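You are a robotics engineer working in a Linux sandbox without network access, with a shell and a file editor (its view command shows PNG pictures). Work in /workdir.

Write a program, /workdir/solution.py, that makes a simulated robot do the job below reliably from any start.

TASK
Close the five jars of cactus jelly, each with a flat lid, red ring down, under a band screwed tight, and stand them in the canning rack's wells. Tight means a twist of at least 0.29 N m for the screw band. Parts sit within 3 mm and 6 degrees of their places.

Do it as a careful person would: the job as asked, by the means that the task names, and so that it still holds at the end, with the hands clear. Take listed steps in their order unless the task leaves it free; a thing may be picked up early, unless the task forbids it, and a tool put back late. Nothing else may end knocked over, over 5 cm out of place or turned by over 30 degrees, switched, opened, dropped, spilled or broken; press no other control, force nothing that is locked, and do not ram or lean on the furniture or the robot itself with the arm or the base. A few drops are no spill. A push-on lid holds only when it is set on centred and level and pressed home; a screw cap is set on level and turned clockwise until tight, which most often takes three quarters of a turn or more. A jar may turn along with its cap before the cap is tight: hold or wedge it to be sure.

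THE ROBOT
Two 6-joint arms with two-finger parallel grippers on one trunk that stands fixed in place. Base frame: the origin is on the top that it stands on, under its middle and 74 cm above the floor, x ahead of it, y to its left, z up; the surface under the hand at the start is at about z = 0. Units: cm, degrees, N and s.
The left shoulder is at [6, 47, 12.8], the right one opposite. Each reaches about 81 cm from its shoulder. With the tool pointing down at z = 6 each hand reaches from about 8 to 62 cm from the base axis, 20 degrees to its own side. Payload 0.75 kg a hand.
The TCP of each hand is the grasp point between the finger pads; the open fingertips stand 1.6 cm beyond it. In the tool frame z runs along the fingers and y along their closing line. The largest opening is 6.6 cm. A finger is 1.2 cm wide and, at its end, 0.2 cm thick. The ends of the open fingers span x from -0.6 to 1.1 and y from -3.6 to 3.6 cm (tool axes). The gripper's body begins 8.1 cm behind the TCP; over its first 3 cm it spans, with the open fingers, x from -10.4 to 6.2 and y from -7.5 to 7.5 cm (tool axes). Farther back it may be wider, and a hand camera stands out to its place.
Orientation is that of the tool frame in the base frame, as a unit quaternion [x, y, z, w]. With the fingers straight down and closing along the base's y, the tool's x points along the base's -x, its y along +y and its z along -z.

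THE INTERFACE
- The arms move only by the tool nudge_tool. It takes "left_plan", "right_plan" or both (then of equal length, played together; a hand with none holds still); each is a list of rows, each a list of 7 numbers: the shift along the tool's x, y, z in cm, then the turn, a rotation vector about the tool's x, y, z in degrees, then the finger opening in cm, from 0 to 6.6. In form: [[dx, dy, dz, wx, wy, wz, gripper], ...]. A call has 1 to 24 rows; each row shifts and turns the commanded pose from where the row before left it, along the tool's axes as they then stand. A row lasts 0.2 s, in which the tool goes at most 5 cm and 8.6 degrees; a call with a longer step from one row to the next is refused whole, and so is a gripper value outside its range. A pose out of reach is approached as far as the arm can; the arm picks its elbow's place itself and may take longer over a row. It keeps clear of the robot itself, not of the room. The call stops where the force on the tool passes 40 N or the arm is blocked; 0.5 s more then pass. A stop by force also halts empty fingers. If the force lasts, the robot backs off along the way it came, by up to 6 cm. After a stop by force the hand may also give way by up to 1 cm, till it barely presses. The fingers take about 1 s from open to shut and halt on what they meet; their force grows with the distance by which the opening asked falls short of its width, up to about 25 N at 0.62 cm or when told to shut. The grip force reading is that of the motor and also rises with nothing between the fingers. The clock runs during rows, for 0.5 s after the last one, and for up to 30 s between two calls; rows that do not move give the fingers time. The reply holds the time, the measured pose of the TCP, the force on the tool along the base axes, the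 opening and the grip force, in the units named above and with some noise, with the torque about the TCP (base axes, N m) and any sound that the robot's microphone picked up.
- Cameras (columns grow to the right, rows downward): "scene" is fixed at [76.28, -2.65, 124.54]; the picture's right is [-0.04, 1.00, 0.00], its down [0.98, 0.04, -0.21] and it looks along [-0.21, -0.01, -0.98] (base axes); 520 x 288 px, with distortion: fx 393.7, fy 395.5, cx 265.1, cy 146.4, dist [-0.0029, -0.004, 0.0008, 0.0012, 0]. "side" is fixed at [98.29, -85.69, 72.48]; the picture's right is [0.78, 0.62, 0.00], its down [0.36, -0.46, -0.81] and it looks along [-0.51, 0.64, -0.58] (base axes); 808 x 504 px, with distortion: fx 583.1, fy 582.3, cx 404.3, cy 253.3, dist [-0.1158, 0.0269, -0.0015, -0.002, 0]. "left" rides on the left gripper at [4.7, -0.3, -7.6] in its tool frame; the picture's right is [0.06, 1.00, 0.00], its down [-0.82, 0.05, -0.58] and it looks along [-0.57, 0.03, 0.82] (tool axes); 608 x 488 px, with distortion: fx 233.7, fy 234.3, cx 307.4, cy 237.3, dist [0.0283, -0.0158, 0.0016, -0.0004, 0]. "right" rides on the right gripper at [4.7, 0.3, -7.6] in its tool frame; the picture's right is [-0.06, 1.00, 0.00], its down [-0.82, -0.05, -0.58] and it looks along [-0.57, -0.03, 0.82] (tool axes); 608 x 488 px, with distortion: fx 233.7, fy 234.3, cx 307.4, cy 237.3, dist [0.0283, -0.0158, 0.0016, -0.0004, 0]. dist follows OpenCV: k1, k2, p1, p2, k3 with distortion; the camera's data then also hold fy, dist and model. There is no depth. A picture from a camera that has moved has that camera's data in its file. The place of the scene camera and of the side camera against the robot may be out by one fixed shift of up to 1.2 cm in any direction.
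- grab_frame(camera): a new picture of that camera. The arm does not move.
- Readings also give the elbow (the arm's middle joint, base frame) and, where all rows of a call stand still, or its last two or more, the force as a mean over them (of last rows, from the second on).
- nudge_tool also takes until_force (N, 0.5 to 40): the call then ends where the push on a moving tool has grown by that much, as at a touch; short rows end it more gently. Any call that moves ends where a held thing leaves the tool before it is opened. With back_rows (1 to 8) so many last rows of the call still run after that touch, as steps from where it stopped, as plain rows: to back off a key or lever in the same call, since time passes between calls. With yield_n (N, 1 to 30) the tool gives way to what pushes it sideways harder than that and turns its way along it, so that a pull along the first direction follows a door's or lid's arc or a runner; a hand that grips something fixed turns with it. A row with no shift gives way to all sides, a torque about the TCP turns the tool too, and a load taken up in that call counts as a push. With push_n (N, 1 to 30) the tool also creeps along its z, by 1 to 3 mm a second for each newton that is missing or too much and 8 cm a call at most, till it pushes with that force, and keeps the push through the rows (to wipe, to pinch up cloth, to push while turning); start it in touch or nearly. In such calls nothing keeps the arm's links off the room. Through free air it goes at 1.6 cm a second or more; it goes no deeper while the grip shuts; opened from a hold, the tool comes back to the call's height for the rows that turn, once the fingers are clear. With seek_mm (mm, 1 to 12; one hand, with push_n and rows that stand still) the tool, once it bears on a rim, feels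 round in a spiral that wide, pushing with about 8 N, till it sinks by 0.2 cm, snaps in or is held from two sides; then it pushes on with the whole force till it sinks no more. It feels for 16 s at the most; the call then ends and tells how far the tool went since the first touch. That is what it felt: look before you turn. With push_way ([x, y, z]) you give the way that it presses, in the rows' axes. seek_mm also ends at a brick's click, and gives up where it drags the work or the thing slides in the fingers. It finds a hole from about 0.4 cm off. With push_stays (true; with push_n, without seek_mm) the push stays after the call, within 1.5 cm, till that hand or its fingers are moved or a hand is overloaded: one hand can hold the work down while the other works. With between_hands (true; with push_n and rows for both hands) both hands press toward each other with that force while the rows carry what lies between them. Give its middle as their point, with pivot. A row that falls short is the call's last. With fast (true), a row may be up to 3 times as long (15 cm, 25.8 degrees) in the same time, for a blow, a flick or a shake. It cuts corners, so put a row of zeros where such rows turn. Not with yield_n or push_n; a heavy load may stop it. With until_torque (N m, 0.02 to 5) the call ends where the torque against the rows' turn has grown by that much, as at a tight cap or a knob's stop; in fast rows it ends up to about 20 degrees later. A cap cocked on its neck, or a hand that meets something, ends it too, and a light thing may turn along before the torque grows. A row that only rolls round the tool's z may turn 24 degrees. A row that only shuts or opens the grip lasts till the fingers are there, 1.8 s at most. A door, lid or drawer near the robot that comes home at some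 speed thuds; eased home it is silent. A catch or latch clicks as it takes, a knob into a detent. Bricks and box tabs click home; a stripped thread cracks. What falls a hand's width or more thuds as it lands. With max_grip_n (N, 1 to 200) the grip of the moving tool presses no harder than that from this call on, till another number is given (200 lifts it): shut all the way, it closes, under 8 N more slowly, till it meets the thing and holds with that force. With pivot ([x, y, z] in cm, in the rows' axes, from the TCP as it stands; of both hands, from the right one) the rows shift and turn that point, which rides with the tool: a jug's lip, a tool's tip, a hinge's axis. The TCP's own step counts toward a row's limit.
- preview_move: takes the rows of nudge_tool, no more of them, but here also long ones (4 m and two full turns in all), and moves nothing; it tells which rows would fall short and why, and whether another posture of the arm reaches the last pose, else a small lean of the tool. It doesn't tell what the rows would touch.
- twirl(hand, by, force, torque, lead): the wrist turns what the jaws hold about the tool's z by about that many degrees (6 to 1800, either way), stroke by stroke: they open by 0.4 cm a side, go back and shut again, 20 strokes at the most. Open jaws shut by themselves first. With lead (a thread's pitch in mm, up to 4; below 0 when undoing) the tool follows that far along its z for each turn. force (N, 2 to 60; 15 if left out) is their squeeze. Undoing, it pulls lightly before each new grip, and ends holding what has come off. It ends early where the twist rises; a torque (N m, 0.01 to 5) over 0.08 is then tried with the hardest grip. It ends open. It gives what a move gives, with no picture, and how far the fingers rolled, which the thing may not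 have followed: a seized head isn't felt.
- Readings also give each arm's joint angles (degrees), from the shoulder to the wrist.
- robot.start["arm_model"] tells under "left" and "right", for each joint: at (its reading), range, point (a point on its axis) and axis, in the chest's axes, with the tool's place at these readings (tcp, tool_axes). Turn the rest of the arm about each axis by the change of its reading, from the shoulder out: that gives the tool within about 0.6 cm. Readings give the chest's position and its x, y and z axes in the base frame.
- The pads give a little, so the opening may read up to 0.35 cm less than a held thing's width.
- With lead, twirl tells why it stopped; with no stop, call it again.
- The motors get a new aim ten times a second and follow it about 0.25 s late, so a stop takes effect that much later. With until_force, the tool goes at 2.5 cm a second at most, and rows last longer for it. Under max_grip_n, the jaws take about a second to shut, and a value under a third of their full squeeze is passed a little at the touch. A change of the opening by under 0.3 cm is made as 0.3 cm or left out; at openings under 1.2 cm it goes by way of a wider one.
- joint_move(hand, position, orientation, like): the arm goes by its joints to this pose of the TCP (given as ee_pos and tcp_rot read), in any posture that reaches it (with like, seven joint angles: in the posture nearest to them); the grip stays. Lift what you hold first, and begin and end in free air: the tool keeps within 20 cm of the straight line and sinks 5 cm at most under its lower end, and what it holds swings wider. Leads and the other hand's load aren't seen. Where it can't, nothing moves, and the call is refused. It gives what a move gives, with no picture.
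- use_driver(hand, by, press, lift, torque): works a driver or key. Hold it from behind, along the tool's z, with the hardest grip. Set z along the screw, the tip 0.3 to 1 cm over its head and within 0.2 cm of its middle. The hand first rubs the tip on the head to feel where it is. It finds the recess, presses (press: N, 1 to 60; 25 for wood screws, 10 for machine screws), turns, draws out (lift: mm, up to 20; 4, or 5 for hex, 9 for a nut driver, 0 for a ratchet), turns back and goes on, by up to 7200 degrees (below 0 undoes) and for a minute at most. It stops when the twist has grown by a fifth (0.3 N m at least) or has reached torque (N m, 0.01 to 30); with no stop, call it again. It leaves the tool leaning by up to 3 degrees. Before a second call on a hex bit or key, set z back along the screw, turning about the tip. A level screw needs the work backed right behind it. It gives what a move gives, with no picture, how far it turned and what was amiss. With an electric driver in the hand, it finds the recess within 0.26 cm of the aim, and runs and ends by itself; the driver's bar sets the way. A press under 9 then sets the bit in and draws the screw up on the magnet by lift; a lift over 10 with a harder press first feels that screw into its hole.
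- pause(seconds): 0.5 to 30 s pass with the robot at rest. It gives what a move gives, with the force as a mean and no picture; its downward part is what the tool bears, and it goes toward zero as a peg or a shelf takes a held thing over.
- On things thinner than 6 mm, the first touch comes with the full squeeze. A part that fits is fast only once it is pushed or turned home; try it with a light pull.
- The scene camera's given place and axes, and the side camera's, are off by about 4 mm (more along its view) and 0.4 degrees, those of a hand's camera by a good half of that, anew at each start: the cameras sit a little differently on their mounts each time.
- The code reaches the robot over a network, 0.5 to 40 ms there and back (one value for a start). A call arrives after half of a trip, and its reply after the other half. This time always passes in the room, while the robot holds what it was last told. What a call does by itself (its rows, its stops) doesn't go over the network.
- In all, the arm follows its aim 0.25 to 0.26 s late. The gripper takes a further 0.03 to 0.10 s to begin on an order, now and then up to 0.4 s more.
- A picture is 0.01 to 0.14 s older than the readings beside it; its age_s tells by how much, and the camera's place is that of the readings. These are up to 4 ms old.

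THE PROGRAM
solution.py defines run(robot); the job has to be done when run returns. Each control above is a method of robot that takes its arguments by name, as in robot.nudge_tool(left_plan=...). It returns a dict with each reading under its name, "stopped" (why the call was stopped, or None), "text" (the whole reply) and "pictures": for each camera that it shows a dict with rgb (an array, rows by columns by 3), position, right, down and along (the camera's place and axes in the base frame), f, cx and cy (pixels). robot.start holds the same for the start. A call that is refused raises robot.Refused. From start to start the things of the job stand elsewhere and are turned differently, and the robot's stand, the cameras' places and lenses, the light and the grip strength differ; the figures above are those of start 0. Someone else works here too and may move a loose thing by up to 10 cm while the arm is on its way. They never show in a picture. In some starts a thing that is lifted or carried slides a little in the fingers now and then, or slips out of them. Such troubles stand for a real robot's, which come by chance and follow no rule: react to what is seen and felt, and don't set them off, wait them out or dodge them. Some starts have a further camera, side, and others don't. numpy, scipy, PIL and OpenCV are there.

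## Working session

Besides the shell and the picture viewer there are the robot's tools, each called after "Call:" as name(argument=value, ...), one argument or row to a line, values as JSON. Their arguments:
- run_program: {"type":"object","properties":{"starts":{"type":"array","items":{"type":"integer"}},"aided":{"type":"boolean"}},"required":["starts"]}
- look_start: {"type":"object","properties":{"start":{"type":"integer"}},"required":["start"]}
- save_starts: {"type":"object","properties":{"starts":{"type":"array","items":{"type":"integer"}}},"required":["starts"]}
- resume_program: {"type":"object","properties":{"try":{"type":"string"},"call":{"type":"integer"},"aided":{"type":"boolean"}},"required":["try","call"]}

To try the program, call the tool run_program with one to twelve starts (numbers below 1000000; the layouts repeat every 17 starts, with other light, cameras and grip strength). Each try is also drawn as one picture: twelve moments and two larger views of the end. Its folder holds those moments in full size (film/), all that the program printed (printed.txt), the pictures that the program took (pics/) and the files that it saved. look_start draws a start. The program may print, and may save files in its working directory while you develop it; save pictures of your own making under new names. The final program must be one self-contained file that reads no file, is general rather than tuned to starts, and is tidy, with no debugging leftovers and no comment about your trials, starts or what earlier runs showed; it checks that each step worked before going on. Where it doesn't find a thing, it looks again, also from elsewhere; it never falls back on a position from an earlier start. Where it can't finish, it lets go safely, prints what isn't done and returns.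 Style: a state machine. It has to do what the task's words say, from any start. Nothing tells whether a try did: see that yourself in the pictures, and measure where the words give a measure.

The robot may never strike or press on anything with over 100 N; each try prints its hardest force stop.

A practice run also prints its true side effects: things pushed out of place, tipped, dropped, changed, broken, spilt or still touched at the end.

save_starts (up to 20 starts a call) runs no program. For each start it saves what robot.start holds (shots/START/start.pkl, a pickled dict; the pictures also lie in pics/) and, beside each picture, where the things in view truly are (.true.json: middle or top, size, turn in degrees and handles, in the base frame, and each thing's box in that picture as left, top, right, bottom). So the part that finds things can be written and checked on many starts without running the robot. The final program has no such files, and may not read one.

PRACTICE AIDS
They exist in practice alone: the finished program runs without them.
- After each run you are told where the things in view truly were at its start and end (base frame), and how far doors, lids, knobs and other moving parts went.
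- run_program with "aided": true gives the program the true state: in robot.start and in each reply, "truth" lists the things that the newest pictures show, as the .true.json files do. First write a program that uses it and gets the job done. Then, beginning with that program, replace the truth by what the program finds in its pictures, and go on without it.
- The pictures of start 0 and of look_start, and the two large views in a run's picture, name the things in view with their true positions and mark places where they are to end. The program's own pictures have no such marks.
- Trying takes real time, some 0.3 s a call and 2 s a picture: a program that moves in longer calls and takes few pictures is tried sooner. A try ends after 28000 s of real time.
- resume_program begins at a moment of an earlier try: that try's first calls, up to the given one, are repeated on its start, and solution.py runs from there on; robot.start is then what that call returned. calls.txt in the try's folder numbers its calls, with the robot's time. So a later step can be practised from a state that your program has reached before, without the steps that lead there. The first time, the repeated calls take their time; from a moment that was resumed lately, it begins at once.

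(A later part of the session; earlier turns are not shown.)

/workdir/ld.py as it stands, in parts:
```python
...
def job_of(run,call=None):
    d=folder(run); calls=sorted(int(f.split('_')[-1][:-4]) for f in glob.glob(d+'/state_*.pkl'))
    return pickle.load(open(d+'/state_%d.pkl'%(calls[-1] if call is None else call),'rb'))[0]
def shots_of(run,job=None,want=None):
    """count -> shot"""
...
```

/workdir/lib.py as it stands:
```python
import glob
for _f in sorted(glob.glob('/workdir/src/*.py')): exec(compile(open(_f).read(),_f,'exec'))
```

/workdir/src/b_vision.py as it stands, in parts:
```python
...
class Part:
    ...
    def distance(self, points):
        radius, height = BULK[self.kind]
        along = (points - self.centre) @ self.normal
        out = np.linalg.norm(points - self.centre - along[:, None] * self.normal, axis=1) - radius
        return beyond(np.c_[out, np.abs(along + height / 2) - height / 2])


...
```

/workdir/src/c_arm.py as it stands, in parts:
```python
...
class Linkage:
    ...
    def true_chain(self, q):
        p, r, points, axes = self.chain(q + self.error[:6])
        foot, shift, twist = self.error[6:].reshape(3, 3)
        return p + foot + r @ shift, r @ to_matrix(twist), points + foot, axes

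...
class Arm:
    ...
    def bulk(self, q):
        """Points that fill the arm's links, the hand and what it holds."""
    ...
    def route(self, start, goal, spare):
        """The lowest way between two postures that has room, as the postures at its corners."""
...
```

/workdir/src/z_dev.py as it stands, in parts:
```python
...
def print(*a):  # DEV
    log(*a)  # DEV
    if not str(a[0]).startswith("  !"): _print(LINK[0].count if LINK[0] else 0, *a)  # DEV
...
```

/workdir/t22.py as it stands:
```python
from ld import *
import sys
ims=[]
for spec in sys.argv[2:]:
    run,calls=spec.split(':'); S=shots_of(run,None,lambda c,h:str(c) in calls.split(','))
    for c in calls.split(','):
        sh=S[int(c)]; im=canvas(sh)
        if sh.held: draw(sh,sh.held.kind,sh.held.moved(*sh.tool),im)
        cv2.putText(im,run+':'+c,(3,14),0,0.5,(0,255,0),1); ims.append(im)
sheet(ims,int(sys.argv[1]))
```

```bash
cd /workdir && show(){ awk -v a=$2 -v b=$3 '$1>=a && $1<=b' runs/074_start$1/log.txt | cut -c1-260; echo; }; show 1 70 113; show 8 70 113; show 5 116 150
```

```text
72 == next_step t 138 real 197
72 == take_jar t 138 real 197
75 examine jar [ 51.31 -40.12  10.53] lean 0.3 q 0.98 1.00 | true [51.7, -39.6, 5.8] d [-0.41 -0.54 -0.07] tilt 0
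78 examine jar [ 51.25 -40.08  10.59] lean 0.3 q 0.66 1.00 | true [51.7, -39.6, 5.8] d [-0.44 -0.51 -0.01] tilt 0
88 hold jar q 0.58 0.75 moved [0.   0.03 0.03] 0.1 w 6.55 30.6 ahead/up [0.3  1.63] True
88 hold jar [ 51.25 -39.9   13.22] lean 0.2 q 0.58 0.75 | true [51.7, -39.4, 8.4] d [-0.46 -0.49  0.02] tilt 0
88 == bring_jar t 159 real 225
93 hold jar q 0.56 0.75 moved [ 0.02 -0.01 -0.02] 0.4 w 6.55 30.6 ahead/up [0.3  1.61] True
93 hold jar [39.81 10.21 13.77] lean 0.4 q 0.56 0.75 | true [39.6, 10.7, 8.8] d [ 0.18 -0.5   0.17] tilt 0
99 == inspect_station t 180 real 259
103 work shows jar off 0.31 rise 0.22 lean 0.8
103 top jar [39.94 10.24 10.82] lean 0.8 q 0.86 1.00 | true [39.7, 10.4, 5.8] d [ 0.26 -0.22  0.22] tilt 0
103 == take_lid t 189 real 271
106 examine lid [52.68 16.14  2.65] lean 0.2 q 0.70 1.00 | true [52.4, 16.5, 2.4] d [ 0.28 -0.36  0.07] tilt 0
108   ! stop 108 ['left_ee_pos: [56.47, 16.32, 8.96]', 'left_contact_force: [-4.0, 2.4, -0.6]', 'left_gripper_width: 6.59', 'left_elbow: [25.79, 35.49, 33.1]', "left joints allow a turn about the tool's z of: [170.0, -170.0]", 'stopped in row 1 (left hand): th
108 Trouble: stopped in row 1 (left hand): the force on the tool passed its limit at 45 N (the readings are from after the stop)
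108 == regroup t 197 real 288
109 == take_stock t 199 real 293
113 Trouble: the jar in work is not seen
113 == regroup t 204 real 301
113 == take_stock t 204 real 301

72 examine lid [53.06 16.43  2.64] lean 0.8 q 0.80 1.00 | true [52.8, 16.7, 2.4] d [ 0.26 -0.27  0.06] tilt 0
81 at [-0.04 -0.02 -0.02] [ 9.  -6.2 -2.6]
84 hold lid q 0.63 0.85 moved [-0.16  0.04 -0.02] 0.6 w 6.36 8.5 ahead/up [-0.84  1.27] True
84 hold lid [53.02 16.51  5.73] lean 1.4 q 0.63 0.85 | true [52.8, 16.7, 5.5] d [ 0.22 -0.2   0.05] tilt 1
84 == next_step t 152 real 225
84 == take_jar t 152 real 225
87 examine jar [ 57.42 -29.41  10.55] lean 0.3 q 0.97 1.00 | true [57.1, -29.0, 5.8] d [ 0.31 -0.39 -0.05] tilt 0
89 examine jar [ 57.53 -29.4   10.5 ] lean 0.4 q 0.60 1.00 | true [57.1, -29.0, 5.8] d [ 0.42 -0.37 -0.1 ] tilt 0
96 hold jar q 0.55 0.84 moved [ 0.22 -0.02  0.12] 0.8 w 6.56 31.4 ahead/up [0.42 1.62] True
96 hold jar [ 57.5  -29.53  13.03] lean 1.3 q 0.55 0.84 | true [57.1, -29.1, 8.3] d [ 0.31 -0.37 -0.07] tilt 1
96 == bring_jar t 169 real 264
101 hold jar q 0.60 0.84 moved [-0.02  0.07  0.  ] 0.6 w 6.56 31.6 ahead/up [0.45 1.63] True
101 hold jar [40.63  9.96 13.42] lean 0.9 q 0.60 0.84 | true [40.5, 10.3, 8.3] d [ 0.15 -0.41  0.32] tilt 1
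108 == inspect_station t 189 real 320
113 Trouble: the jar in work is not seen
113 == regroup t 199 real 343
113 == take_stock t 199 real 343

116 lowered [ 0.61 -0.12  1.12] [ 2.5 -1.1 20.3]
120 == inspect_station t 212 real 322
122 work shows lid off 0.90 rise 0.40 lean 0.4
122 top lid [40.75 10.46 11.12] lean 0.4 q 0.82 1.00 | true [40.9, 10.4, 10.8] d [-0.15  0.06  0.14] tilt 0
122 == take_lid t 214 real 327
130 at [ 0.13 -0.01  0.21] [ 7.7 -7.3 -0.3]
133 hold lid q 0.58 0.93 moved [ 0.04  0.36 -0.02] 4.0 w 6.5 6.7 ahead/up [-0.75  0.61] True
133 hold lid [40.45 10.73 13.94] lean 4.5 q 0.58 0.93 | true [40.5, 10.7, 13.6] d [-0.05  0.02  0.16] tilt 4
133 == set_lid t 226 real 349
135 hold lid q 0.59 0.93 moved [-0.   -0.01 -0.01] 0.4 w 6.5 6.3 ahead/up [-0.7   0.66] True
135 hold lid [41.94  9.36 14.59] lean 0.5 q 0.59 0.93 | true [42.0, 9.3, 14.3] d [-0.06  0.06  0.11] tilt 1
135 under it [0.18 0.87 0.06] q 0.98 0.33
142 lowered [ 0.02  0.06 -0.02] [ 0.6 -1.9  2.9]
146 == inspect_station t 242 real 383
150 Trouble: the jar in work is not seen
150 == regroup t 246 real 393
150 == take_stock t 246 real 393
```

```bash
cd /workdir && ls runs/074_start1/ runs/074_start1/film | head -40; sed -n 92,112p runs/074_start1/calls.txt | cut -c1-200
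```

```text
runs/074_start1/:
calls.txt
film
film.png
log.txt
pics
printed.txt
shots.pkl
solution.py
state_0.pkl
state_103.pkl
state_108.pkl
state_109.pkl
state_113.pkl
state_117.pkl
state_121.pkl
state_136.pkl
state_147.pkl
state_158.pkl
state_161.pkl
state_172.pkl
state_187.pkl
state_189.pkl
state_203.pkl
state_222.pkl
state_224.pkl
state_237.pkl
state_256.pkl
state_259.pkl
state_285.pkl
state_289.pkl
state_316.pkl
state_319.pkl
state_354.pkl
state_357.pkl
state_379.pkl
state_382.pkl
state_384.pkl
state_407.pkl
state_421.pkl
92 171.2 s nudge_tool
93 171.2 s grab_frame
94 172.8 s nudge_tool
95 174.3 s nudge_tool
96 175.0 s nudge_tool
97 176.2 s nudge_tool
98 178.1 s nudge_tool
99 179.9 s nudge_tool
100 184.5 s nudge_tool
101 185.8 s nudge_tool
102 189.4 s nudge_tool
103 189.4 s grab_frame
104 192.1 s nudge_tool
105 193.7 s nudge_tool
106 193.7 s grab_frame
107 195.8 s nudge_tool
108 196.7 s nudge_tool
109 198.8 s nudge_tool
110 201.4 s nudge_tool
111 201.4 s grab_frame
112 203.5 s nudge_tool
```

```bash
cd /workdir && grep "^108 .*stop" runs/074_start1/log.txt | head -1 | cut -c240-700; OMP_NUM_THREADS=1 python t22.py 3 074_start1:103,106,111 074_start8:101,110,113 074_start5:135,148,150 2>&1 | tail -3; grep -n grab runs/074_start8/calls.txt | sed -n 28,36p; grep -n grab runs/074_start5/calls.txt | sed -n 32,42p
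```

```text
row 1 (left hand): the force on the tool passed its limit at 45 N (the readings are from after the stop); the commanded pose is now the measured one'] 1
    sh=S[int(c)]; im=canvas(sh)
       ~^^^^^^^^
KeyError: 110
84:84 151.8 s grab_frame
87:87 159.0 s grab_frame
89:89 162.0 s grab_frame
96:96 168.9 s grab_frame
101:101 179.9 s grab_frame
111:111 196.8 s grab_frame
113:113 199.3 s grab_frame
115:115 202.6 s grab_frame
117:117 205.0 s grab_frame
96:96 185.3 s grab_frame
105:105 195.1 s grab_frame
108:108 199.4 s grab_frame
122:122 214.1 s grab_frame
124:124 216.8 s grab_frame
133:133 226.5 s grab_frame
135:135 229.1 s grab_frame
148:148 243.4 s grab_frame
150:150 245.7 s grab_frame
152:152 248.1 s grab_frame
154:154 250.4 s grab_frame
```

```bash
cd /workdir && OMP_NUM_THREADS=1 python t22.py 3 074_start1:103,106,111 074_start8:101,111,113 074_start5:135,148,150 2>&1 | tail -3
```

```text
(no output)
```

View /workdir/w/a.png

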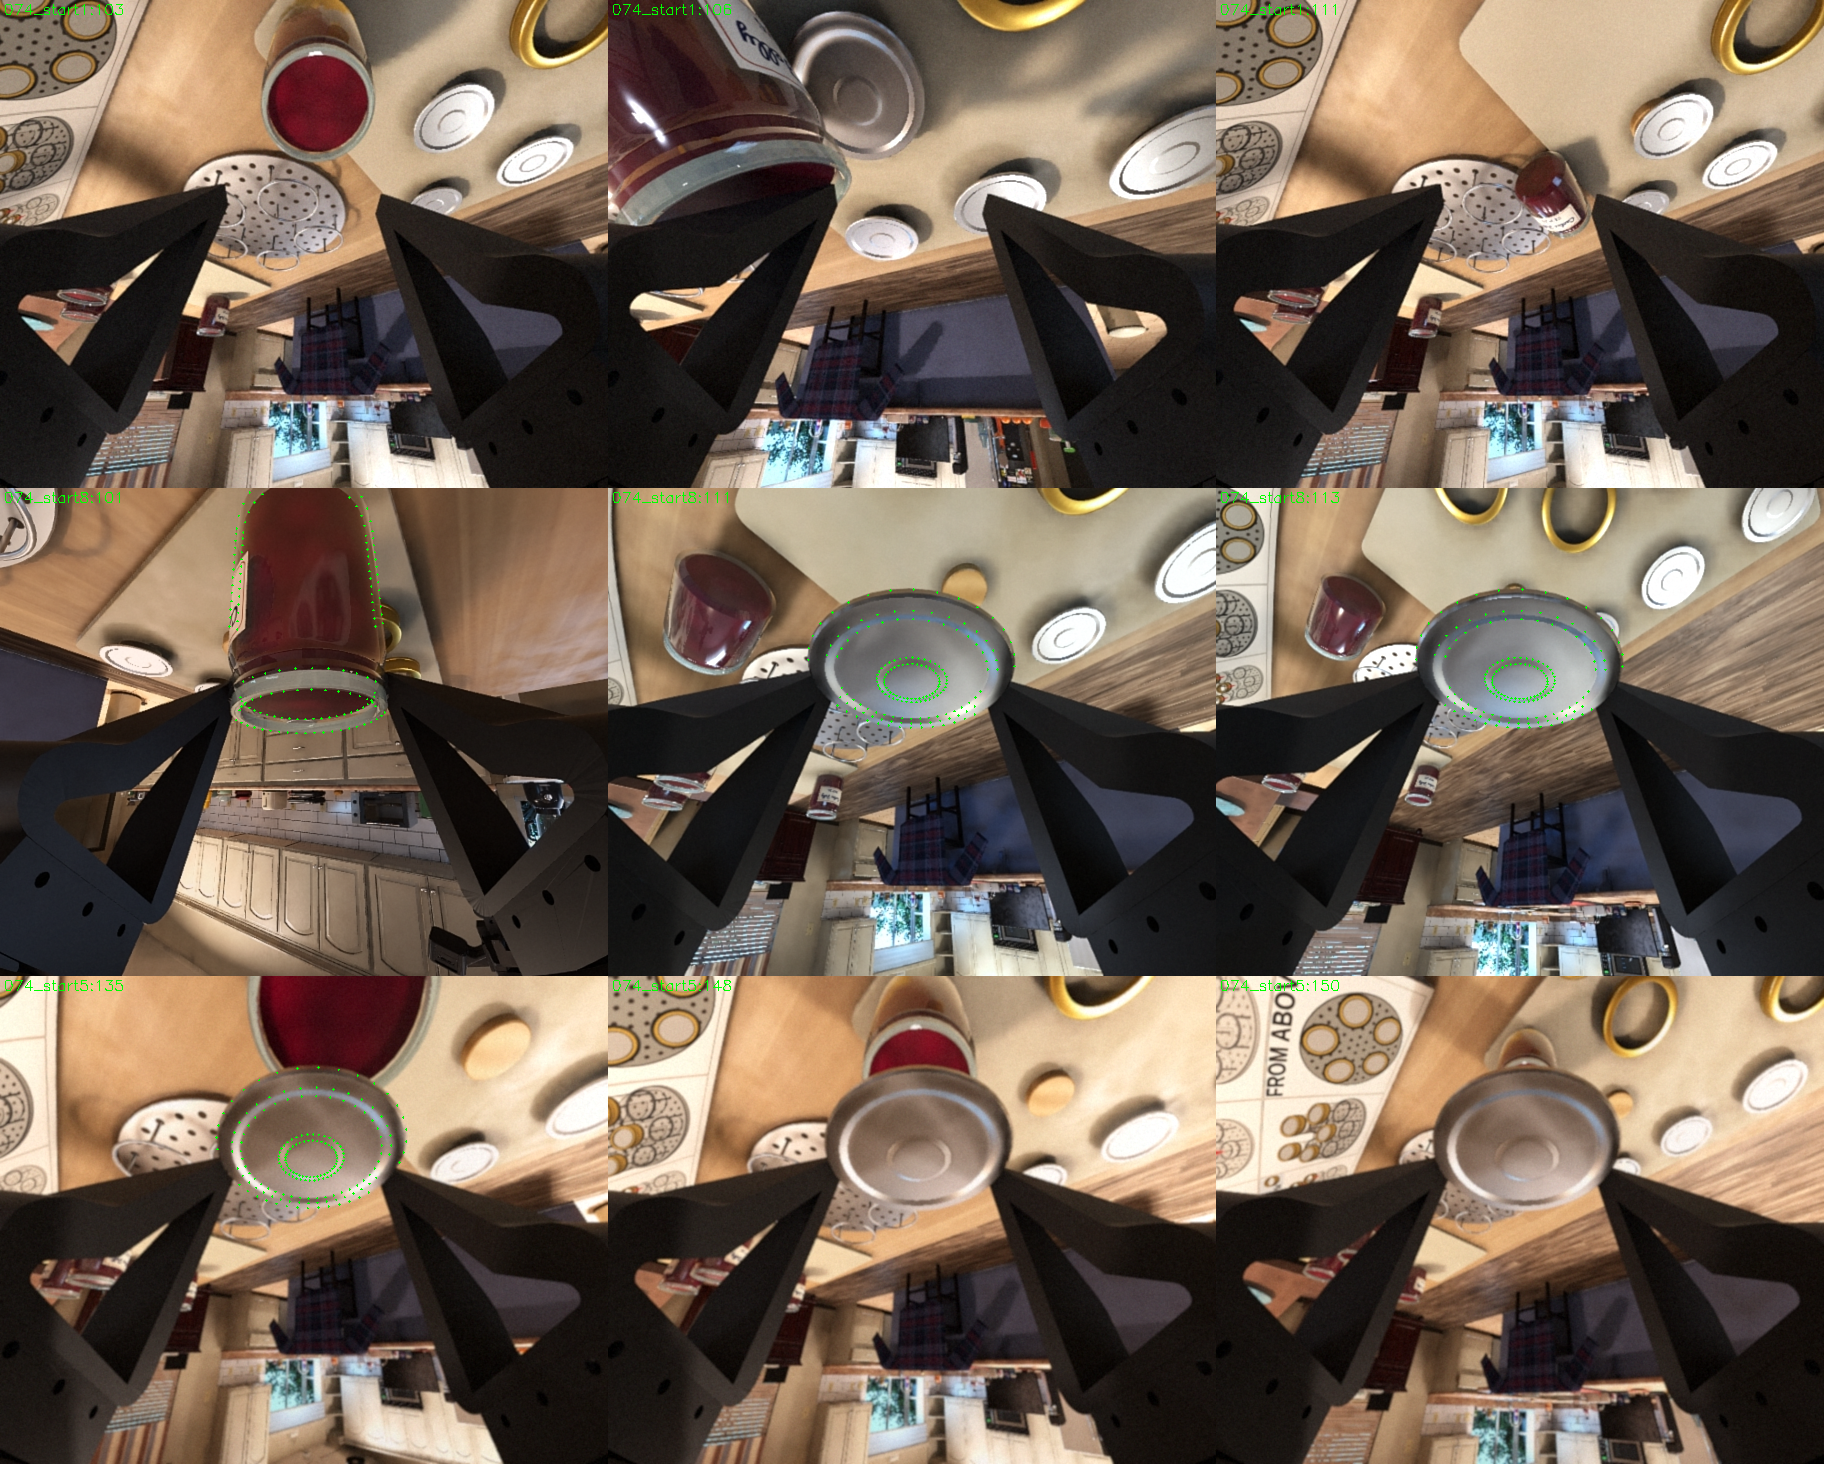

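```bash
cd /workdir && show(){ awk -v a=$2 -v b=$3 '$1>=a && $1<=b' runs/074_start$1/log.txt | grep -v "  roll" | cut -c1-200; echo; }; for s in 1 2 3 5 6 8; do grep "==" runs/074_start$s/log.txt | tail -1; done; show 2 50 72; show 2 155 205; show 3 50 60; show 3 336 397
```

```text
872 == report t 1342 real 2321
1356 == report t 1966 real 3035
1125 == report t 1683 real 2680
943 == report t 1471 real 2479
615 == report t 1010 real 2067
720 == report t 1240 real 2275
50 calibrated right 37 [ 0.   -0.08 -0.15  1.8  -0.33  1.67 -0.    0.   -0.08  0.04  0.17 -0.03 -0.14  0.17  0.03] [0.23 0.23 0.23 0.17 0.1 ] 5 -33.0
51 scene shift [ 0.48 -1.05  0.  ] [55.53 -8.7   0.  ]
51    left -0.06 -32.42
51    right -0.49 -32.81
55 new lid [65.37 12.8   2.76] lean 0.9 q 0.52 1.00 | true [65.7, 12.2, 2.4] d [-0.33  0.6   0.18] tilt 0
55 == choose_station t 118 real 177
55 station [43.62 10.7   1.  ] 15
55 == next_step t 118 real 177
55 == take_band t 118 real 177
57 examine band [43.62 11.59  2.87] lean 0.0 q 0.69 1.00 | true [43.7, 11.2, 1.8] d [-0.08  0.39  0.24] tilt 0
64 w 0.0
64 Trouble: the fingers have missed the band's wall
64 == regroup t 128 real 191
66 == take_stock t 132 real 195
66 == next_step t 132 real 195
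66 == take_band t 132 real 195
69 examine band [45.12 12.22  1.41] lean 1.9 q 0.07 1.00 | true [42.9, 18.0, 1.8] d [ 2.23 -5.81 -1.22] tilt 0
69 Trouble: the band is not where it was
69 == regroup t 134 real 200
70 == take_stock t 137 real 202

155 work shows lid off 0.51 rise 0.19 lean 0.7
155 top lid [42.96 10.87 11.13] lean 0.7 q 0.85 1.00 | true [43.0, 10.5, 10.6] d [-0.04  0.36  0.35] tilt 0
155 == take_band t 251 real 436
158 examine band [42.78 26.77  2.93] lean 0.2 q 0.75 1.00 | true [43.0, 26.4, 1.8] d [-0.22  0.37  0.3 ] tilt 0
167 hold band q 0.83 0.56 moved [-0.09 -0.02  0.05] 1.6 w 0.72 33.1 ahead/up [0.31 0.59] True
167 hold band [42.72 26.94  5.94] lean 1.4 q 0.83 0.56 | true [42.9, 26.6, 4.9] d [-0.19  0.36  0.21] tilt 1
167 == set_band t 264 real 457
170 hold band q 0.68 0.55 moved [-0.02  0.01  0.08] 1.1 w 0.72 32.9 ahead/up [0.28 0.61] True
170 hold band [44.11  9.99 14.93] lean 0.7 q 0.68 0.55 | true [44.1, 9.5, 13.8] d [0.01 0.48 0.3 ] tilt 0
170 under it [0.07 0.02 0.07] q 0.64 0.34
177 lowered [-0.07 -0.05  0.03] [ 3.7 -4.2  1.9]
178 hold band q 0.85 0.54 moved [-0.04 -0.    0.26] 5.8 w 0.72 33.6 ahead/up [0.27 0.91] True
178 hold band [42.94 10.94 12.44] lean 6.1 q 0.85 0.54 | true [43.1, 10.5, 11.3] d [-0.08  0.48  0.32] tilt 5
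185 lowered [ 0.02 -0.06  0.56] [-6.6  5.9  8.4]
186 hold band q 0.69 0.53 moved [ 0.01 -0.    0.01] 1.3 w 0.72 33.3 ahead/up [0.31 0.6 ] True
186 hold band [43.21 10.98 12.74] lean 0.6 q 0.69 0.53 | true [43.3, 10.6, 11.6] d [-0.1   0.39  0.31] tilt 0
189 == inspect_station t 287 real 515
192 work shows band off 1.11 rise 0.83 lean 25.3
192 top band [42.14 10.23 11.77] lean 25.3 q 0.48 1.00 | true [42.4, 9.9, 10.9] d [0.05 0.5  0.12] tilt 27
192 == take_band t 290 real 519
202 w 0.0
202 Trouble: the fingers have missed the band's wall
202 == regroup t 301 real 538
204 == take_stock t 305 real 546

50 calibrated right 30 [ 0.    0.25 -0.26 -2.22 -0.19  3.82 -0.    0.    0.1  -0.    0.13  0.09 -0.12 -0.1   0.07] [0.2  0.26 0.21 0.11 0.08] 4 21.0
51 scene shift [-0.28 -1.17  0.  ] [52.32 -4.17  0.  ]
51    left -1.48 21.23
51    right 0.62 21.46
51 == choose_station t 114 real 166
51 station [41.82 16.05  1.  ] 15
51 == next_step t 114 real 167
51 == take_band t 114 real 167
53 examine band [37.92 16.87  2.59] lean 1.8 q 0.64 1.00 | true [37.4, 16.8, 1.8] d [ 0.52  0.09 -0.04] tilt 0
58 w 0.0
58 Trouble: the fingers have missed the band's wall
58 == regroup t 124 real 179
60 == take_stock t 128 real 183
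60 == next_step t 128 real 183
60 == take_band t 128 real 183

336 work shows lid off 0.47 rise 0.20 lean 0.2
336 top lid [42.39 16.55 10.88] lean 0.2 q 0.80 1.00 | true [42.0, 16.6, 10.6] d [ 0.4  -0.05  0.1 ] tilt 0
336 == take_band t 546 real 965
339 examine band [45.16 31.39  2.69] lean 0.4 q 0.69 1.00 | true [44.6, 31.4, 1.8] d [ 0.55 -0.    0.06] tilt 0
344 hold band q 0.86 0.57 moved [-0.21  0.04  0.09] 0.5 w 0.83 33.0 ahead/up [0.31 0.7 ] True
344 hold band [45.16 31.37  5.93] lean 0.6 q 0.86 0.57 | true [44.6, 31.4, 5.0] d [ 0.56 -0.02  0.1 ] tilt 0
344 == set_band t 556 real 979
348 hold band q 0.72 0.57 moved [-0.01 -0.01  0.04] 0.3 w 0.83 33.0 ahead/up [0.3  0.71] True
348 hold band [43.67 15.72 14.65] lean 0.3 q 0.72 0.57 | true [43.3, 15.8, 13.8] d [ 0.37 -0.09  0.02] tilt 0
348 under it [-0.01  0.04  0.16] q 0.75 0.36
360 lowered [ 0.04 -0.01 -0.02] [ 5.1 -4.5  1.3]
361 hold band q 0.81 0.56 moved [-0.02 -0.02  0.2 ] 3.6 w 0.83 33.2 ahead/up [0.3  0.89] True
361 hold band [42.42 16.66 12.07] lean 3.3 q 0.81 0.56 | true [42.0, 16.7, 11.2] d [0.44 0.01 0.04] tilt 3
364 == inspect_station t 577 real 1019
367 work shows band off 0.32 rise 1.18 lean 14.7
367 top band [42.07 16.65 11.86] lean 14.7 q 0.63 1.00 | true [41.8, 16.8, 11.0] d [ 0.45 -0.03  0.06] tilt 16
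367 == take_band t 580 real 1023
379 hold band q 0.51 0.50 moved [ 0.38 -0.22  1.1 ] 7.2 w 0.64 33.0 ahead/up [0.58 2.02] True
379 hold band [42.1  16.6  14.74] lean 21.0 q 0.51 0.50 | true [41.4, 16.9, 14.7] d [ 0.9  -0.08 -0.74] tilt 25
379 == inspect_station t 592 real 1046
381 work shows lid off 0.36 rise 0.19 lean 0.8
381 top lid [42.53 16.92 10.87] lean 0.8 q 0.59 1.00 | true [42.1, 17.0, 10.6] d [ 0.43 -0.08  0.09] tilt 0
381 == set_band t 595 real 1052
384 hold band q 0.82 0.46 moved [-0.41  0.24  0.91] 5.8 w 0.64 33.4 ahead/up [0.15 1.75] True
384 hold band [43.27 16.24 15.69] lean 5.4 q 0.82 0.46 | true [42.9, 16.3, 14.8] d [ 0.45 -0.03  0.06] tilt 5
384 under it [-0.03  0.04  0.16] q 0.56 0.36
388 lowered [ 0.12 -0.13  0.58] [-5.   3.3  9.2]
389 hold band q 0.64 0.46 moved [-0.01 -0.01  0.01] 0.9 w 0.64 33.1 ahead/up [0.22 1.47] True
389 hold band [42.61 16.92 12.52] lean 0.2 q 0.64 0.46 | true [42.2, 16.9, 11.7] d [ 0.41  0.02 -0.01] tilt 0
392 == inspect_station t 606 real 1077
397 Trouble: the jar in work is not seen
397 == regroup t 612 real 1084
397 == take_stock t 612 real 1084
```

```bash
cd /workdir && grep -n "def leave_jar" -B22 -A16 old/src_071/f_job.py
```

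```text
643-            return CORNER, ring + turn(aside, lean) @ corner, r
644-
645-        arm.travel(*pose(-2.2))
646-        self.check_hold(arm)
647-        arm.put(*pose(-1.0, off=-0.3), step=0.6, spin_step=1.5, exact=0.07)
648-        self.check_hold(arm)
649-        log("foot", arm.carried.foot - ring)  # DEV
650-        arm.put(*pose(-0.1, off=-0.3), step=0.3, learn=False)
651-        arm.put(*pose(0.4, off=0.1), step=0.2, learn=False)
652-        arm.put(*pose(1.6, off=0.05), step=0.4, learn=False)
653-        log("F", arm.read("contact_force"))  # DEV
654-        self.check_hold(arm)
655-        log("foot", arm.carried.foot - ring)  # DEV
656-        if arm.carried.foot[2] > ring[2] - 0.7 or apart(arm.carried.foot, ring) > 1.2:
657-            raise Trouble("the jar has not gone into its ring")
658-        arm.put(*pose(2.5, 0.0), step=0.3, spin_step=2.0, learn=False)
659-        arm.load = 0.0
660-        arm.put(*pose(2.9, 0.0), step=0.2, learn=False)
661-        tell(self, "down", arm.carried, True); log("F", arm.read("contact_force"))  # DEV
662-        self.leave_jar(arm, at_height(ring, RACK_FLOOR))
663-        return self.inspect_closed_jar
664-
665:    def leave_jar(self, arm, spot):
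666-        """The opened fingers still clamp a closed jar; they slide down and back off it."""
667-        at, back = arm.corner, cross(UP, arm.pose[1][:, 1])
668-        arm.let_go()
669-        self.work = self.room.learn(Work(spot + JAR_HEIGHT * UP, closed=True))
670-        arm.bear_down([(at + (0.25 + 0.1 * k) * back - 0.25 * k * UP, 3.5 * k) for k in range(1, 6)], slide=0.5)
671-        arm.shift(1.0 * back, step=0.3, learn=False)
672-        arm.shift(2.0 * back + 1.5 * UP, step=0.7)
673-
674-    def inspect_closed_jar(self):
675-        """Sees whether the closed jar stands in a well, where it was let go; then looks over the station for the next."""
676-        band = self.top_of_work(self.busy)[0]
677-        self.work.centre = band.centre - (CLOSED_HEIGHT - JAR_HEIGHT) * UP
678-        for well in range(WELLS):
679-            gap = band.centre - self.jar_in(well).centre
680-            if size(gap[:2]) < 1.0 and abs(gap[2]) < 0.5 and band.lean < 6:
681-                self.stowed[well] = self.room.learn(self.jar_in(well))
```

```bash
cd /workdir && for s in 1 2 3 5 8; do echo "--- $s"; awk '/work shows lid/{l=$0} /== set_band/{p=1; print l} /== (take_band|tighten|regroup|take_lid)/{p=0} p' runs/074_start$s/log.txt | grep -E "hold band q|hold band \[|lowered|work shows|Trouble|stop" | sed -e 's/ahead.up//; s/hold band \[.*| true/   true/; s/hold band//' | cut -c1-120 | awk '/true/{printf "   %s %s\n",$(NF-1),$NF; next} /^[0-9]* +q/{printf "%s",$0; next} {print}'; done
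```

```text
--- 1
224 work shows lid off 0.07 rise 0.18 lean 0.9
242  q 0.82 0.55 moved [0.01 0.04 0.06] 4.7 w 0.72 32.4  [0.33 0.66] True   tilt 4
252 lowered [-0.04 -0.01 -0.02] [ 1.8 -1.4 -1.6]
253  q 0.89 0.55 moved [-0.02  0.01 -0.07] 1.7 w 0.72 32.0  [0.39 0.53] True   tilt 1
259 work shows band off 0.03 rise 0.96 lean 0.5
483 work shows lid off 0.05 rise 0.16 lean 0.9
500  q 0.89 0.58 moved [-0.01  0.02  0.05] 1.7 w 0.8 31.4  [0.34 0.52] True   tilt 1
507 lowered [-0.02  0.   -0.03] [0.4 0.3 3.3]
508  q 0.84 0.58 moved [-0.01 -0.01 -0.01] 0.6 w 0.8 31.4  [0.36 0.45] True   tilt 1
514 work shows band off 0.20 rise 0.95 lean 0.6
--- 2
155 work shows lid off 0.51 rise 0.19 lean 0.7
170  q 0.68 0.55 moved [-0.02  0.01  0.08] 1.1 w 0.72 32.9  [0.28 0.61] True   tilt 0
177 lowered [-0.07 -0.05  0.03] [ 3.7 -4.2  1.9]
178  q 0.85 0.54 moved [-0.04 -0.    0.26] 5.8 w 0.72 33.6  [0.27 0.91] True   tilt 5
185 lowered [ 0.02 -0.06  0.56] [-6.6  5.9  8.4]
186  q 0.69 0.53 moved [ 0.01 -0.    0.01] 1.3 w 0.72 33.3  [0.31 0.6 ] True   tilt 0
192 work shows band off 1.11 rise 0.83 lean 25.3
253 work shows lid off 0.10 rise 0.21 lean 0.8
269  q 0.77 0.55 moved [-0.01  0.01  0.04] 0.4 w 0.84 33.2  [0.26 0.8 ] True   tilt 0
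281 lowered [-0.07 -0.07  0.05] [ 3.  -3.3  1.1]
282  q 0.86 0.53 moved [-0.03 -0.01  0.16] 4.6 w 0.84 32.6  [0.23 0.97] True   tilt 5
293 lowered [-0.08 -0.11  0.02] [ 2.4 -3.8  0.6]
294  q 0.83 0.52 moved [-0.   -0.01  0.15] 3.6 w 0.84 32.9  [0.3  0.93] True   tilt 4
299 lowered [ 0.12 -0.14  0.63] [ 3.4 -4.4  9.5]
300  q 0.76 0.52 moved [0.   0.01 0.02] 1.8 w 0.84 33.1  [0.2  0.87] True   tilt 0
306 work shows band off 1.03 rise 0.71 lean 21.0
321 work shows lid off 0.53 rise 0.25 lean 1.8
325  q 0.68 0.61 moved [ 0.06 -0.01 -0.06] 1.6 w 0.72 33.2  [0.26 0.13] True   tilt 2
330 lowered [ 0.12 -0.14  0.52] [ 5.  -6.9  7.9]
331  q 0.81 0.61 moved [ 0.01 -0.   -0.  ] 2.4 w 0.72 32.9  [0.28 0.18] True   tilt 2
337 work shows band off 0.21 rise 1.22 lean 9.8
390 work shows lid off 0.13 rise 0.24 lean 0.7
404  q 0.69 0.56 moved [-0.   -0.01 -0.01] 0.8 w 0.8 32.7  [0.31 0.58] True   tilt 2
416 lowered [ 0.1  -0.03  0.01] [ 1.4 -0.7  0.4]
417  q 0.75 0.54 moved [-0.01  0.    0.08] 1.4 w 0.76 32.7  [0.29 0.71] True   tilt 1
423 work shows band off 0.39 rise 0.97 lean 0.6
574 work shows lid off 0.03 rise 0.25 lean 0.6
590  q 0.70 0.54 moved [-0.01  0.02  0.06] 0.6 w 0.72 32.9  [0.29 0.68] True   tilt 0
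600 lowered [ 0.05 -0.02  0.07] [ 1.9 -1.8 -0.3]
601  q 0.79 0.55 moved [-0.02 -0.01 -0.06] 0.1 w 0.72 32.8  [0.29 0.62] True   tilt 0
607 work shows band off 0.23 rise 0.99 lean 0.3
752 work shows lid off 0.09 rise 0.23 lean 0.8
769  q 0.70 0.56 moved [-0.02  0.    0.04] 1.0 w 0.8 33.0  [0.34 0.64] True   tilt 1
775 lowered [ 0.07  0.02 -0.02] [-0.3  0.9 -1.5]
776  q 0.76 0.55 moved [-0.1  -0.01  0.19] 0.3 w 0.76 33.0  [0.28 0.79] True   tilt 1
782 work shows band off 0.33 rise 0.91 lean 1.2
928 work shows lid off 0.52 rise 0.21 lean 1.1
946  q 0.68 0.56 moved [-0.01  0.    0.04] 0.4 w 0.8 33.2  [0.29 0.59] True   tilt 0
955 lowered [-0.05  0.01  0.04] [-0.1 -0.7 -1. ]
956  q 0.74 0.56 moved [-0.12  0.    0.15] 1.4 w 0.8 32.7  [0.21 0.77] True   tilt 2
962 work shows band off 0.24 rise 1.34 lean 2.2
--- 3
132 work shows lid off 0.10 rise 0.17 lean 0.2
147  q 0.74 0.57 moved [-0.02  0.    0.05] 0.5 w 0.78 33.1  [0.33 0.68] True   tilt 1
151 lowered [ 0.05 -0.12  0.3 ] [-4.9  4.1 -2.8]
152  q 0.78 0.56 moved [ 0.01 -0.01 -0.06] 1.5 w 0.78 33.0  [0.35 0.65] True   tilt 0
158 work shows band off 0.08 rise 0.84 lean 0.4
336 work shows lid off 0.47 rise 0.20 lean 0.2
348  q 0.72 0.57 moved [-0.01 -0.01  0.04] 0.3 w 0.83 33.0  [0.3  0.71] True   tilt 0
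360 lowered [ 0.04 -0.01 -0.02] [ 5.1 -4.5  1.3]
361  q 0.81 0.56 moved [-0.02 -0.02  0.2 ] 3.6 w 0.83 33.2  [0.3  0.89] True   tilt 3
367 work shows band off 0.32 rise 1.18 lean 14.7
381 work shows lid off 0.36 rise 0.19 lean 0.8
384  q 0.82 0.46 moved [-0.41  0.24  0.91] 5.8 w 0.64 33.4  [0.15 1.75] True   tilt 5
388 lowered [ 0.12 -0.13  0.58] [-5.   3.3  9.2]
389  q 0.64 0.46 moved [-0.01 -0.01  0.01] 0.9 w 0.64 33.1  [0.22 1.47] True   tilt 0
397 Trouble: the jar in work is not seen
625 work shows lid off 0.07 rise 0.21 lean 0.2
638  q 0.80 0.57 moved [-0.01 -0.01  0.04] 0.4 w 0.83 33.2  [0.33 0.65] True   tilt 0
650 lowered [-0.03 -0.01 -0.  ] [ 0.1 -0.7  0.2]
651  q 0.79 0.56 moved [-0.01  0.01  0.07] 4.2 w 0.83 32.6  [0.32 0.76] True   tilt 3
656 lowered [ 0.07 -0.13  0.44] [-3.   3.1  6. ]
657  q 0.80 0.54 moved [ 0.02 -0.01  0.14] 2.6 w 0.83 32.8  [0.3 0.7] True   tilt 1
663 work shows band off 0.30 rise 1.02 lean 13.0
675 work shows lid off 0.22 rise 0.19 lean 1.0
677  q 0.75 0.57 moved [-0.    0.01  0.02] 1.0 w 0.85 33.3  [0.35 0.55] True   tilt 1
685 lowered [-0.05  0.    0.05] [-3.9  1.3 -2.3]
686  q 0.81 0.57 moved [0.01 0.01 0.06] 2.9 w 0.83 33.2  [0.36 0.62] True   tilt 2
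692 work shows band off 0.11 rise 0.98 lean 0.9
1006 work shows lid off 0.06 rise 0.23 lean 0.2
1021  q 0.79 0.57 moved [-0.02 -0.01  0.03] 0.9 w 0.76 32.9  [0.32 0.61] True   tilt 1
1025 lowered [-0.01 -0.07  0.56] [-1.8  1.1  9. ]
1026  q 0.80 0.57 moved [ 0.02 -0.01  0.02] 2.6 w 0.76 32.9  [0.34 0.58] True   tilt 2
1032 work shows band off 0.10 rise 1.06 lean 1.0
--- 5
356 work shows lid off 0.05 rise 0.28 lean 0.4
370  q 0.65 0.57 moved [ 0.02 -0.   -0.01] 0.1 w 0.84 33.5  [0.41 0.46] True   tilt 1
378 lowered [-0.04 -0.01  0.03] [ 3.1 -2.3  0.4]
379  q 0.74 0.56 moved [-0.04 -0.03  0.02] 1.4 w 0.84 32.1  [0.4 0.5] True   tilt 1
385 work shows band off 0.10 rise 0.94 lean 0.9
567 work shows lid off 0.10 rise 0.22 lean 0.5
581  q 0.58 0.55 moved [ 0.   -0.01 -0.02] 1.1 w 0.78 32.9  [0.35 0.62] True   tilt 2
589 lowered [ 0.2  -0.19  0.59] [ 4.7 -4.9  9.3]
590  q 0.83 0.54 moved [-0.02  0.02  0.1 ] 2.2 w 0.76 33.3  [0.31 0.78] True   tilt 1
596 work shows band off 0.11 rise 0.92 lean 0.9
784 work shows lid off 0.06 rise 0.23 lean 0.5
798  q 0.65 0.55 moved [-0.01 -0.03  0.05] 1.9 w 0.82 33.3  [0.35 0.69] True   tilt 2
805 lowered [ 0.01  0.   -0.05] [-0.3 -0.6  2.6]
806  q 0.70 0.56 moved [-0.   -0.02 -0.02] 0.6 w 0.82 33.0  [0.34 0.62] True   tilt 0
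812 work shows band off 0.34 rise 0.86 lean 0.4
--- 8
189 work shows lid off 0.06 rise 0.18 lean 0.6
205  q 0.80 0.56 moved [0.   0.01 0.02] 0.6 w 0.75 32.9  [0.35 0.5 ] True   tilt 1
213 lowered [ 0.03  0.   -0.01] [ 0.3 -0.4 -2.1]
214  q 0.83 0.56 moved [-0.03 -0.    0.07] 0.7 w 0.75 33.1  [0.34 0.53] True   tilt 1
220 work shows band off 0.25 rise 0.95 lean 0.1
398 work shows lid off 0.03 rise 0.14 lean 0.6
412  q 0.84 0.57 moved [-0.01  0.01  0.03] 0.8 w 0.85 33.3  [0.34 0.54] True   tilt 1
420 lowered [ 0.16 -0.18  0.4 ] [ 5.8 -7.1  7. ]
421  q 0.77 0.55 moved [-0.05  0.    0.21] 3.9 w 0.85 33.1  [0.31 0.72] True   tilt 3
427 work shows band off 0.65 rise 1.16 lean 14.3
439 work shows lid off 0.06 rise 0.10 lean 0.7
441  q 0.79 0.57 moved [ 0. -0.  0.] 0.9 w 0.82 32.7  [0.34 0.34] True   tilt 1
453 lowered [-0.12  0.01 -0.2 ] [ 4.2 -4.5  2.9]
454  q 0.69 0.55 moved [-0.04 -0.03  0.28] 5.5 w 0.82 33.1  [0.33 0.64] True   tilt 5
463 lowered [-0.14  0.13 -0.24] [-3.7  6.  -5.8]
464  q 0.81 0.55 moved [-0.    0.01 -0.02] 0.7 w 0.78 33.3  [0.27 0.46] True   tilt 0
470 work shows band off 0.21 rise 0.89 lean 1.0
```

```bash
cd /workdir && show(){ awk -v a=$2 -v b=$3 '$1>=a && $1<=b' runs/074_start$1/log.txt | grep -v "  roll" | cut -c1-200; echo; }; show 3 60 75; show 2 70 90; sed -n 51,60p runs/074_start3/calls.txt; sed -n 56,66p runs/074_start2/calls.txt
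cat > t40.py <<'E'
from ld import *
job=job_of('074_start1',103); arm=job.left
import re
S=shots_of('074_start1',None,lambda c,h:c in (103,106))
q0,q1=S[103].q,S[106].q
print(q0,q1, job.work.centre, job.work in job.room.parts)
for s in np.linspace(0,1,12):
    q=q0+s*(q1-q0); b=arm.bulk(q); d=job.work.distance(b); p,r=arm.model.true_chain(q)[:2]
    print('%.2f'%s,p,'%.2f'%d.min(),(b[d.argmin()]-p)@r)
arm.link.reading=None
arm.known=(None,q0)
c=arm.route(q0,q1,())
for q in c: print(arm.model.true_chain(q)[0])
E
OMP_NUM_THREADS=1 python t40.py
```

```text
60 == take_stock t 128 real 183
60 == next_step t 128 real 183
60 == take_band t 128 real 183
63 examine band [40.39 18.65  2.64] lean 0.5 q 0.75 0.98 | true [39.9, 18.6, 1.8] d [0.49 0.06 0.01] tilt 0
70 hold band q 0.81 0.57 moved [-0.23  0.11  0.06] 1.7 w 0.85 33.1 ahead/up [0.29 0.85] True
70 hold band [40.26 18.85  5.93] lean 2.5 q 0.81 0.57 | true [39.8, 18.8, 5.1] d [0.47 0.08 0.01] tilt 1
70 == put_aside t 138 real 198
74 hold band q 0.82 0.57 moved [ 0.01 -0.01  0.04] 1.0 w 0.85 32.9 ahead/up [0.29 0.75] True
74 hold band [45.16 31.41  5.62] lean 0.9 q 0.82 0.57 | true [44.6, 31.4, 4.7] d [ 0.56 -0.01  0.09] tilt 1

70 == take_stock t 137 real 202
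78 new band [42.61 18.48  3.08] lean 1.5 q 0.67 1.00 | true [42.9, 18.0, 1.8] d [-0.31  0.5   0.45] tilt 0
78 == next_step t 149 real 219
78 == take_band t 149 real 219
80 examine band [42.68 18.42  2.96] lean 0.2 q 0.74 1.00 | true [42.9, 18.0, 1.8] d [-0.22  0.41  0.33] tilt 0
90 hold band q 0.81 0.56 moved [-0.18 -0.1   0.01] 1.8 w 0.84 33.2 ahead/up [0.32 0.5 ] True
90 hold band [42.57 18.35  5.93] lean 1.6 q 0.81 0.56 | true [42.8, 18.0, 4.8] d [-0.24  0.37  0.3 ] tilt 0
90 == put_aside t 161 real 235

51 114.4 s nudge_tool
52 118.4 s nudge_tool
53 118.4 s grab_frame
54 120.3 s nudge_tool
55 121.1 s nudge_tool
56 122.6 s nudge_tool
57 123.3 s nudge_tool
58 124.5 s nudge_tool
59 125.6 s nudge_tool
60 127.8 s nudge_tool
56 121.0 s nudge_tool
57 121.0 s grab_frame
58 123.0 s nudge_tool
59 123.7 s nudge_tool
60 125.2 s nudge_tool
61 125.9 s nudge_tool
62 126.7 s nudge_tool
63 127.4 s nudge_tool
64 128.5 s nudge_tool
65 129.6 s nudge_tool
66 131.8 s nudge_tool
[46.83 14.01 82.13  1.67 64.98  1.73] [29.05 33.2  69.44  2.2  60.33  0.74] [39.94 10.24 10.82] True
0.00 [39.47  9.69 18.78] 6.18 [ 0.88 -3.3   1.56]
0.09 [41.   10.09 18.04] 5.40 [ 0.88 -3.51  1.56]
0.18 [42.53 10.57 17.27] 4.64 [ 0.88 -3.51  1.56]
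0.27 [44.04 11.11 16.48] 3.85 [ 0.88 -3.51  1.56]
0.36 [45.54 11.72 15.66] 3.03 [ 0.88 -3.51  1.56]
0.45 [47.02 12.4  14.82] 2.51 [ 0.88 -3.51  1.56]
0.55 [48.48 13.15 13.96] 3.00 [ 1.08 -3.95  0.57]
0.64 [49.91 13.96 13.07] 3.65 [ 1.29 -4.39 -0.43]
0.73 [51.32 14.84 12.17] 4.37 [ 1.69 -5.28 -2.42]
0.82 [52.69 15.79 11.24] 5.07 [ 1.89 -5.72 -3.41]
0.91 [54.02 16.8  10.29] 5.29 [ 2.35 -7.6  -5.6 ]
1.00 [55.32 17.87  9.33] 5.98 [ 2.35 -7.6  -5.6 ]
[39.47  9.69 18.78]
[39.47  9.69 18.78]
[55.32 17.87  9.33]
[55.32 17.87  9.33]
```

```bash
cd /workdir && show(){ awk -v a=$2 -v b=$3 '$1>=a && $1<=b' runs/074_start$1/log.txt | cut -c1-190; echo; }; show 1 514 545 | grep -v "^[0-9]* ==";  grep twists runs/074_start*/log.txt | cut -c10-160; show 1 620 645;  show 8 590 615
```

```text
514 work shows band off 0.20 rise 0.95 lean 0.6
514 top band [40.08 10.5  11.74] lean 0.6 q 0.65 1.00 | true [39.8, 10.6, 10.8] d [ 0.28 -0.11  0.11] tilt 0
517 band [-0.02 -0.2   0.02] 0.6756756756756757
523   roll -162  8 e [0.   0.   0.14] F [-2.4  2.  10.2] T [0.08 0.16 0.  ] 
524   roll -162 18 e [-0.    0.01  0.13] F [-3.1  3.  16.4] T [-0.02  0.26  0.03] 
525   roll -132 18 e [-0.07 -0.05  0.1 ] F [ 1.  -1.3 19.8] T [-0.18  0.   -0.15] 
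526   roll -102 18 e [-0.16 -0.05  0.06] F [-3.8  2.8 17.2] T [-0.03  0.05 -0.16] 
527   roll  -72 18 e [-0.22 -0.03  0.  ] F [-5.1  4.4 18.3] T [-0.14 -0.08 -0.15] 
528   roll  -42 18 e [-0.23  0.02 -0.04] F [-4.5  2.8 18.9] T [-0.06  0.02 -0.15] 
529   roll  -12 18 e [-0.23  0.08 -0.05] F [-6.9  6.1 18.2] T [-0.13 -0.08 -0.15] 
530   roll   18 18 e [-0.17  0.14 -0.1 ] F [-0.9  0.1 21.4] T [-0.09  0.18 -0.16] 
531   roll   48 18 e [-0.06  0.11 -0.14] F [-0.1 -1.1 23.1] T [-0.07  0.26 -0.1 ] 
532   roll   78 18 e [ 0.06  0.07 -0.17] F [ 1.  -0.6 22.5] T [ 0.02  0.23 -0.12] 
533   roll  108 18 e [ 0.08 -0.   -0.2 ] F [ 1.   0.4 19.4] T [-0.13  0.15 -0.16] 
534   roll  138 18 e [ 0.04 -0.04 -0.29] F [-0.5  0.6 19.2] T [-0.07  0.17 -0.13] 
535   roll  160 18 e [-0.01 -0.07 -0.32] F [ 0.2 -1.3 20.1] T [-0.1   0.   -0.16] 
536   roll  160  0 e [ 0.2  -0.2  -0.27] F [ 0.8 -2.1  0. ] T [-0.01 -0.13 -0.08] 
537 twists [] 0.15095973295377724
541 work shows band off 0.04 rise 0.51 lean 0.9
541 top band [40.12 10.51 11.3 ] lean 0.9 q 0.67 1.00 | true [39.9, 10.6, 10.4] d [ 0.22 -0.1   0.07] tilt 0
544 band [ 0.05 -0.21  0.02] 0.7580645161290323

start1/log.txt:285 twists [] 0.15424411669302662
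start1/log.txt:316 twists [0.16 0.23 0.26 0.23 0.22 0.17 0.25 0.27 0.2  0.32] 0.15424411669302662
start1/log.txt:354 twists [0.17 0.25 0.28 0.27 0.24 0.23 0.27 0.2  0.26 0.18] 0.15424411669302662
start1/log.txt:379 twists [0.15 0.34 0.25 0.34 0.22 0.25 0.35 0.3  0.29 0.32] 0.15424411669302662
start1/log.txt:537 twists [] 0.15095973295377724
start1/log.txt:570 twists [0.13 0.23 0.2  0.24 0.26 0.22 0.15 0.18 0.28 0.25] 0.15095973295377724
start1/log.txt:594 twists [0.2  0.2  0.17 0.22 0.15 0.29 0.25 0.16 0.24 0.29] 0.15095973295377724
start1/log.txt:616 twists [0.19 0.26 0.17] 0.15095973295377724
start1/log.txt:684 twists [0.18 0.26 0.15 0.2  0.24] 0.15095973295377724
start1/log.txt:708 twists [0.17 0.19 0.28 0.22 0.26 0.29 0.29 0.29 0.29 0.27] 0.15095973295377724
start1/log.txt:728 twists [0.15 0.19 0.19] 0.15095973295377724
start2/log.txt:445 twists [] 0.125292666256039
start2/log.txt:469 twists [0.26 0.49 0.44 0.47] 0.125292666256039
start2/log.txt:631 twists [] 0.1352004937193252
start2/log.txt:656 twists [0.15 0.34 0.39 0.27 0.47] 0.1352004937193252
start2/log.txt:805 twists [] 0.1302013995274957
start2/log.txt:828 twists [0.22 0.29 0.44 0.47] 0.1302013995274957
start2/log.txt:983 twists [] 0.1255639273259393
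start2/log.txt:1010 twists [0.21 0.3  0.41 0.41] 0.1255639273259393
start3/log.txt:179 twists [] 0.1069207989155743
start3/log.txt:204 twists [0.2  0.44 0.48 0.49] 0.1069207989155743
start3/log.txt:718 twists [] 0.1152113460676151
start3/log.txt:740 twists [0.28 0.46 0.48 0.46] 0.1152113460676151
start3/log.txt:1058 twists [] 0.1197289591847551
start3/log.txt:1084 twists [0.29 0.42 0.5  0.47] 0.1197289591847551
start5/log.txt:411 twists [] 0.1360356901280712
start5/log.txt:438 twists [0.27 0.41 0.56 0.53] 0.1360356901280712
start5/log.txt:617 twists [] 0.15095654767465075
start5/log.txt:644 twists [0.31 0.52 0.48 0.59] 0.15095654767465075
start5/log.txt:833 twists [] 0.13537046990345697
start5/log.txt:860 twists [0.33 0.51 0.51 0.44] 0.13537046990345697
start8/log.txt:241 twists [] 0.1240436873421516
start8/log.txt:265 twists [0.18 0.55 0.52 0.63] 0.1240436873421516
start8/log.txt:492 twists [] 0.12908465289536764
start8/log.txt:516 twists [] 0.12908465289536764
start8/log.txt:540 twists [0.26 0.46 0.54 0.49] 0.12908465289536764
622 band [ 0.06 -0.2   0.01] 0.8225806451612904
631   roll -162  8 e [ 0.14 -0.14  0.06] F [ 2.7 -2.4 13.8] T [-0.2  -0.02 -0.06] 
632   roll -162 18 e [ 0.12 -0.12  0.05] F [ 4.2 -3.9 19.7] T [-0.04  0.06  0.01] 
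633   roll -132 18 e [-0.21 -0.3   0.03] F [ 3.3 -5.1 20.4] T [-0.26 -0.04 -0.24] 
634   roll -102 18 e [-0.36 -0.08  0.05] F [ 0.3 -2.7 21.4] T [-0.03  0.01 -0.29] 
635   roll  -92 32 e [-0.23  0.07  0.03] F [-7.8  5.7 32.2] T [ 0.17 -0.13 -0.37] 
636   roll  -82 32 e [-0.11  0.19  0.04] F [-8.5  7.8 32.1] T [ 0.09 -0.11 -0.49] 
637   roll  -72 32 e [-0.07  0.26  0.04] F [-8.   7.  31.6] T [ 0.11 -0.16 -0.43] 
638   roll  -62 32 e [0.14 0.31 0.05] F [-9.6  8.5 30.3] T [ 0.11 -0.22 -0.44] 
639   roll  -52 32 e [0.19 0.36 0.04] F [-5.7  4.8 33.8] T [-0.19 -0.03 -0.42] 
640   roll  -42 32 e [0.39 0.33 0.06] F [-6.6  6.3 31.8] T [ 0.08 -0.07 -0.48] 
641   roll  -32 32 e [0.39 0.32 0.06] F [-0.6  0.6 36.2] T [-0.37  0.04 -0.43] 
642   ! stop 642 ['left_ee_pos: [40.45, 11.52, 12.75]', 'left_contact_force: [3.0, -3.1, 2.1]', 'left_gripper_width: 6.31', 'left_elbow: [20.49, 32.71, 35.7]', "left joints allow a turn abou
642 Trouble: stopped in row 2 (left hand): the force on the tool passed its limit at 44 N (the readings are from after the stop)
642 == regroup t 970 real 1810
644 == take_stock t 973 real 1818

594 probe [-0.2   0.28 -0.  ] foot [-8.91 22.49 -0.46] F [-4.8  5.9 -3.4] 6.19
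599   ! 599 ['row 11 (row 11: joint 6 at its end (1 is at the shoulder); short by 0.4 cm and 0.0 degrees)']
602   ! 602 ["row 6 (row 6: the arm would meet the robot's body; short by 3.7 cm and 1.0 degrees)"]
606 probe [0.51 0.24 0.  ] foot [-13.35  29.38  -0.67] F [-6.1  3.8 -3. ] 6.15
607   ! 607 ["row 7 (row 7: the arm would meet the robot's body; short by 1.4 cm and 0.0 degrees)"]
610   ! 610 ["row 6 (row 6: the arm would meet the robot's body; short by 3.5 cm and 1.0 degrees)"]
614   ! stop 614 ['left_ee_pos: [26.22, 13.32, 6.74]', 'left_contact_force: [1.9, 1.6, 0.9]', 'left_gripper_width: 6.05', 'left_elbow: [8.89, 38.2, 41.99]', "left joints allow a turn about t
614 Trouble: stopped in row 4 (left hand): the force on the tool passed its limit at 40 N (the readings are from after the stop)
614 == regroup t 1066 real 1922
615 == bring_jar t 1068 real 1926
```

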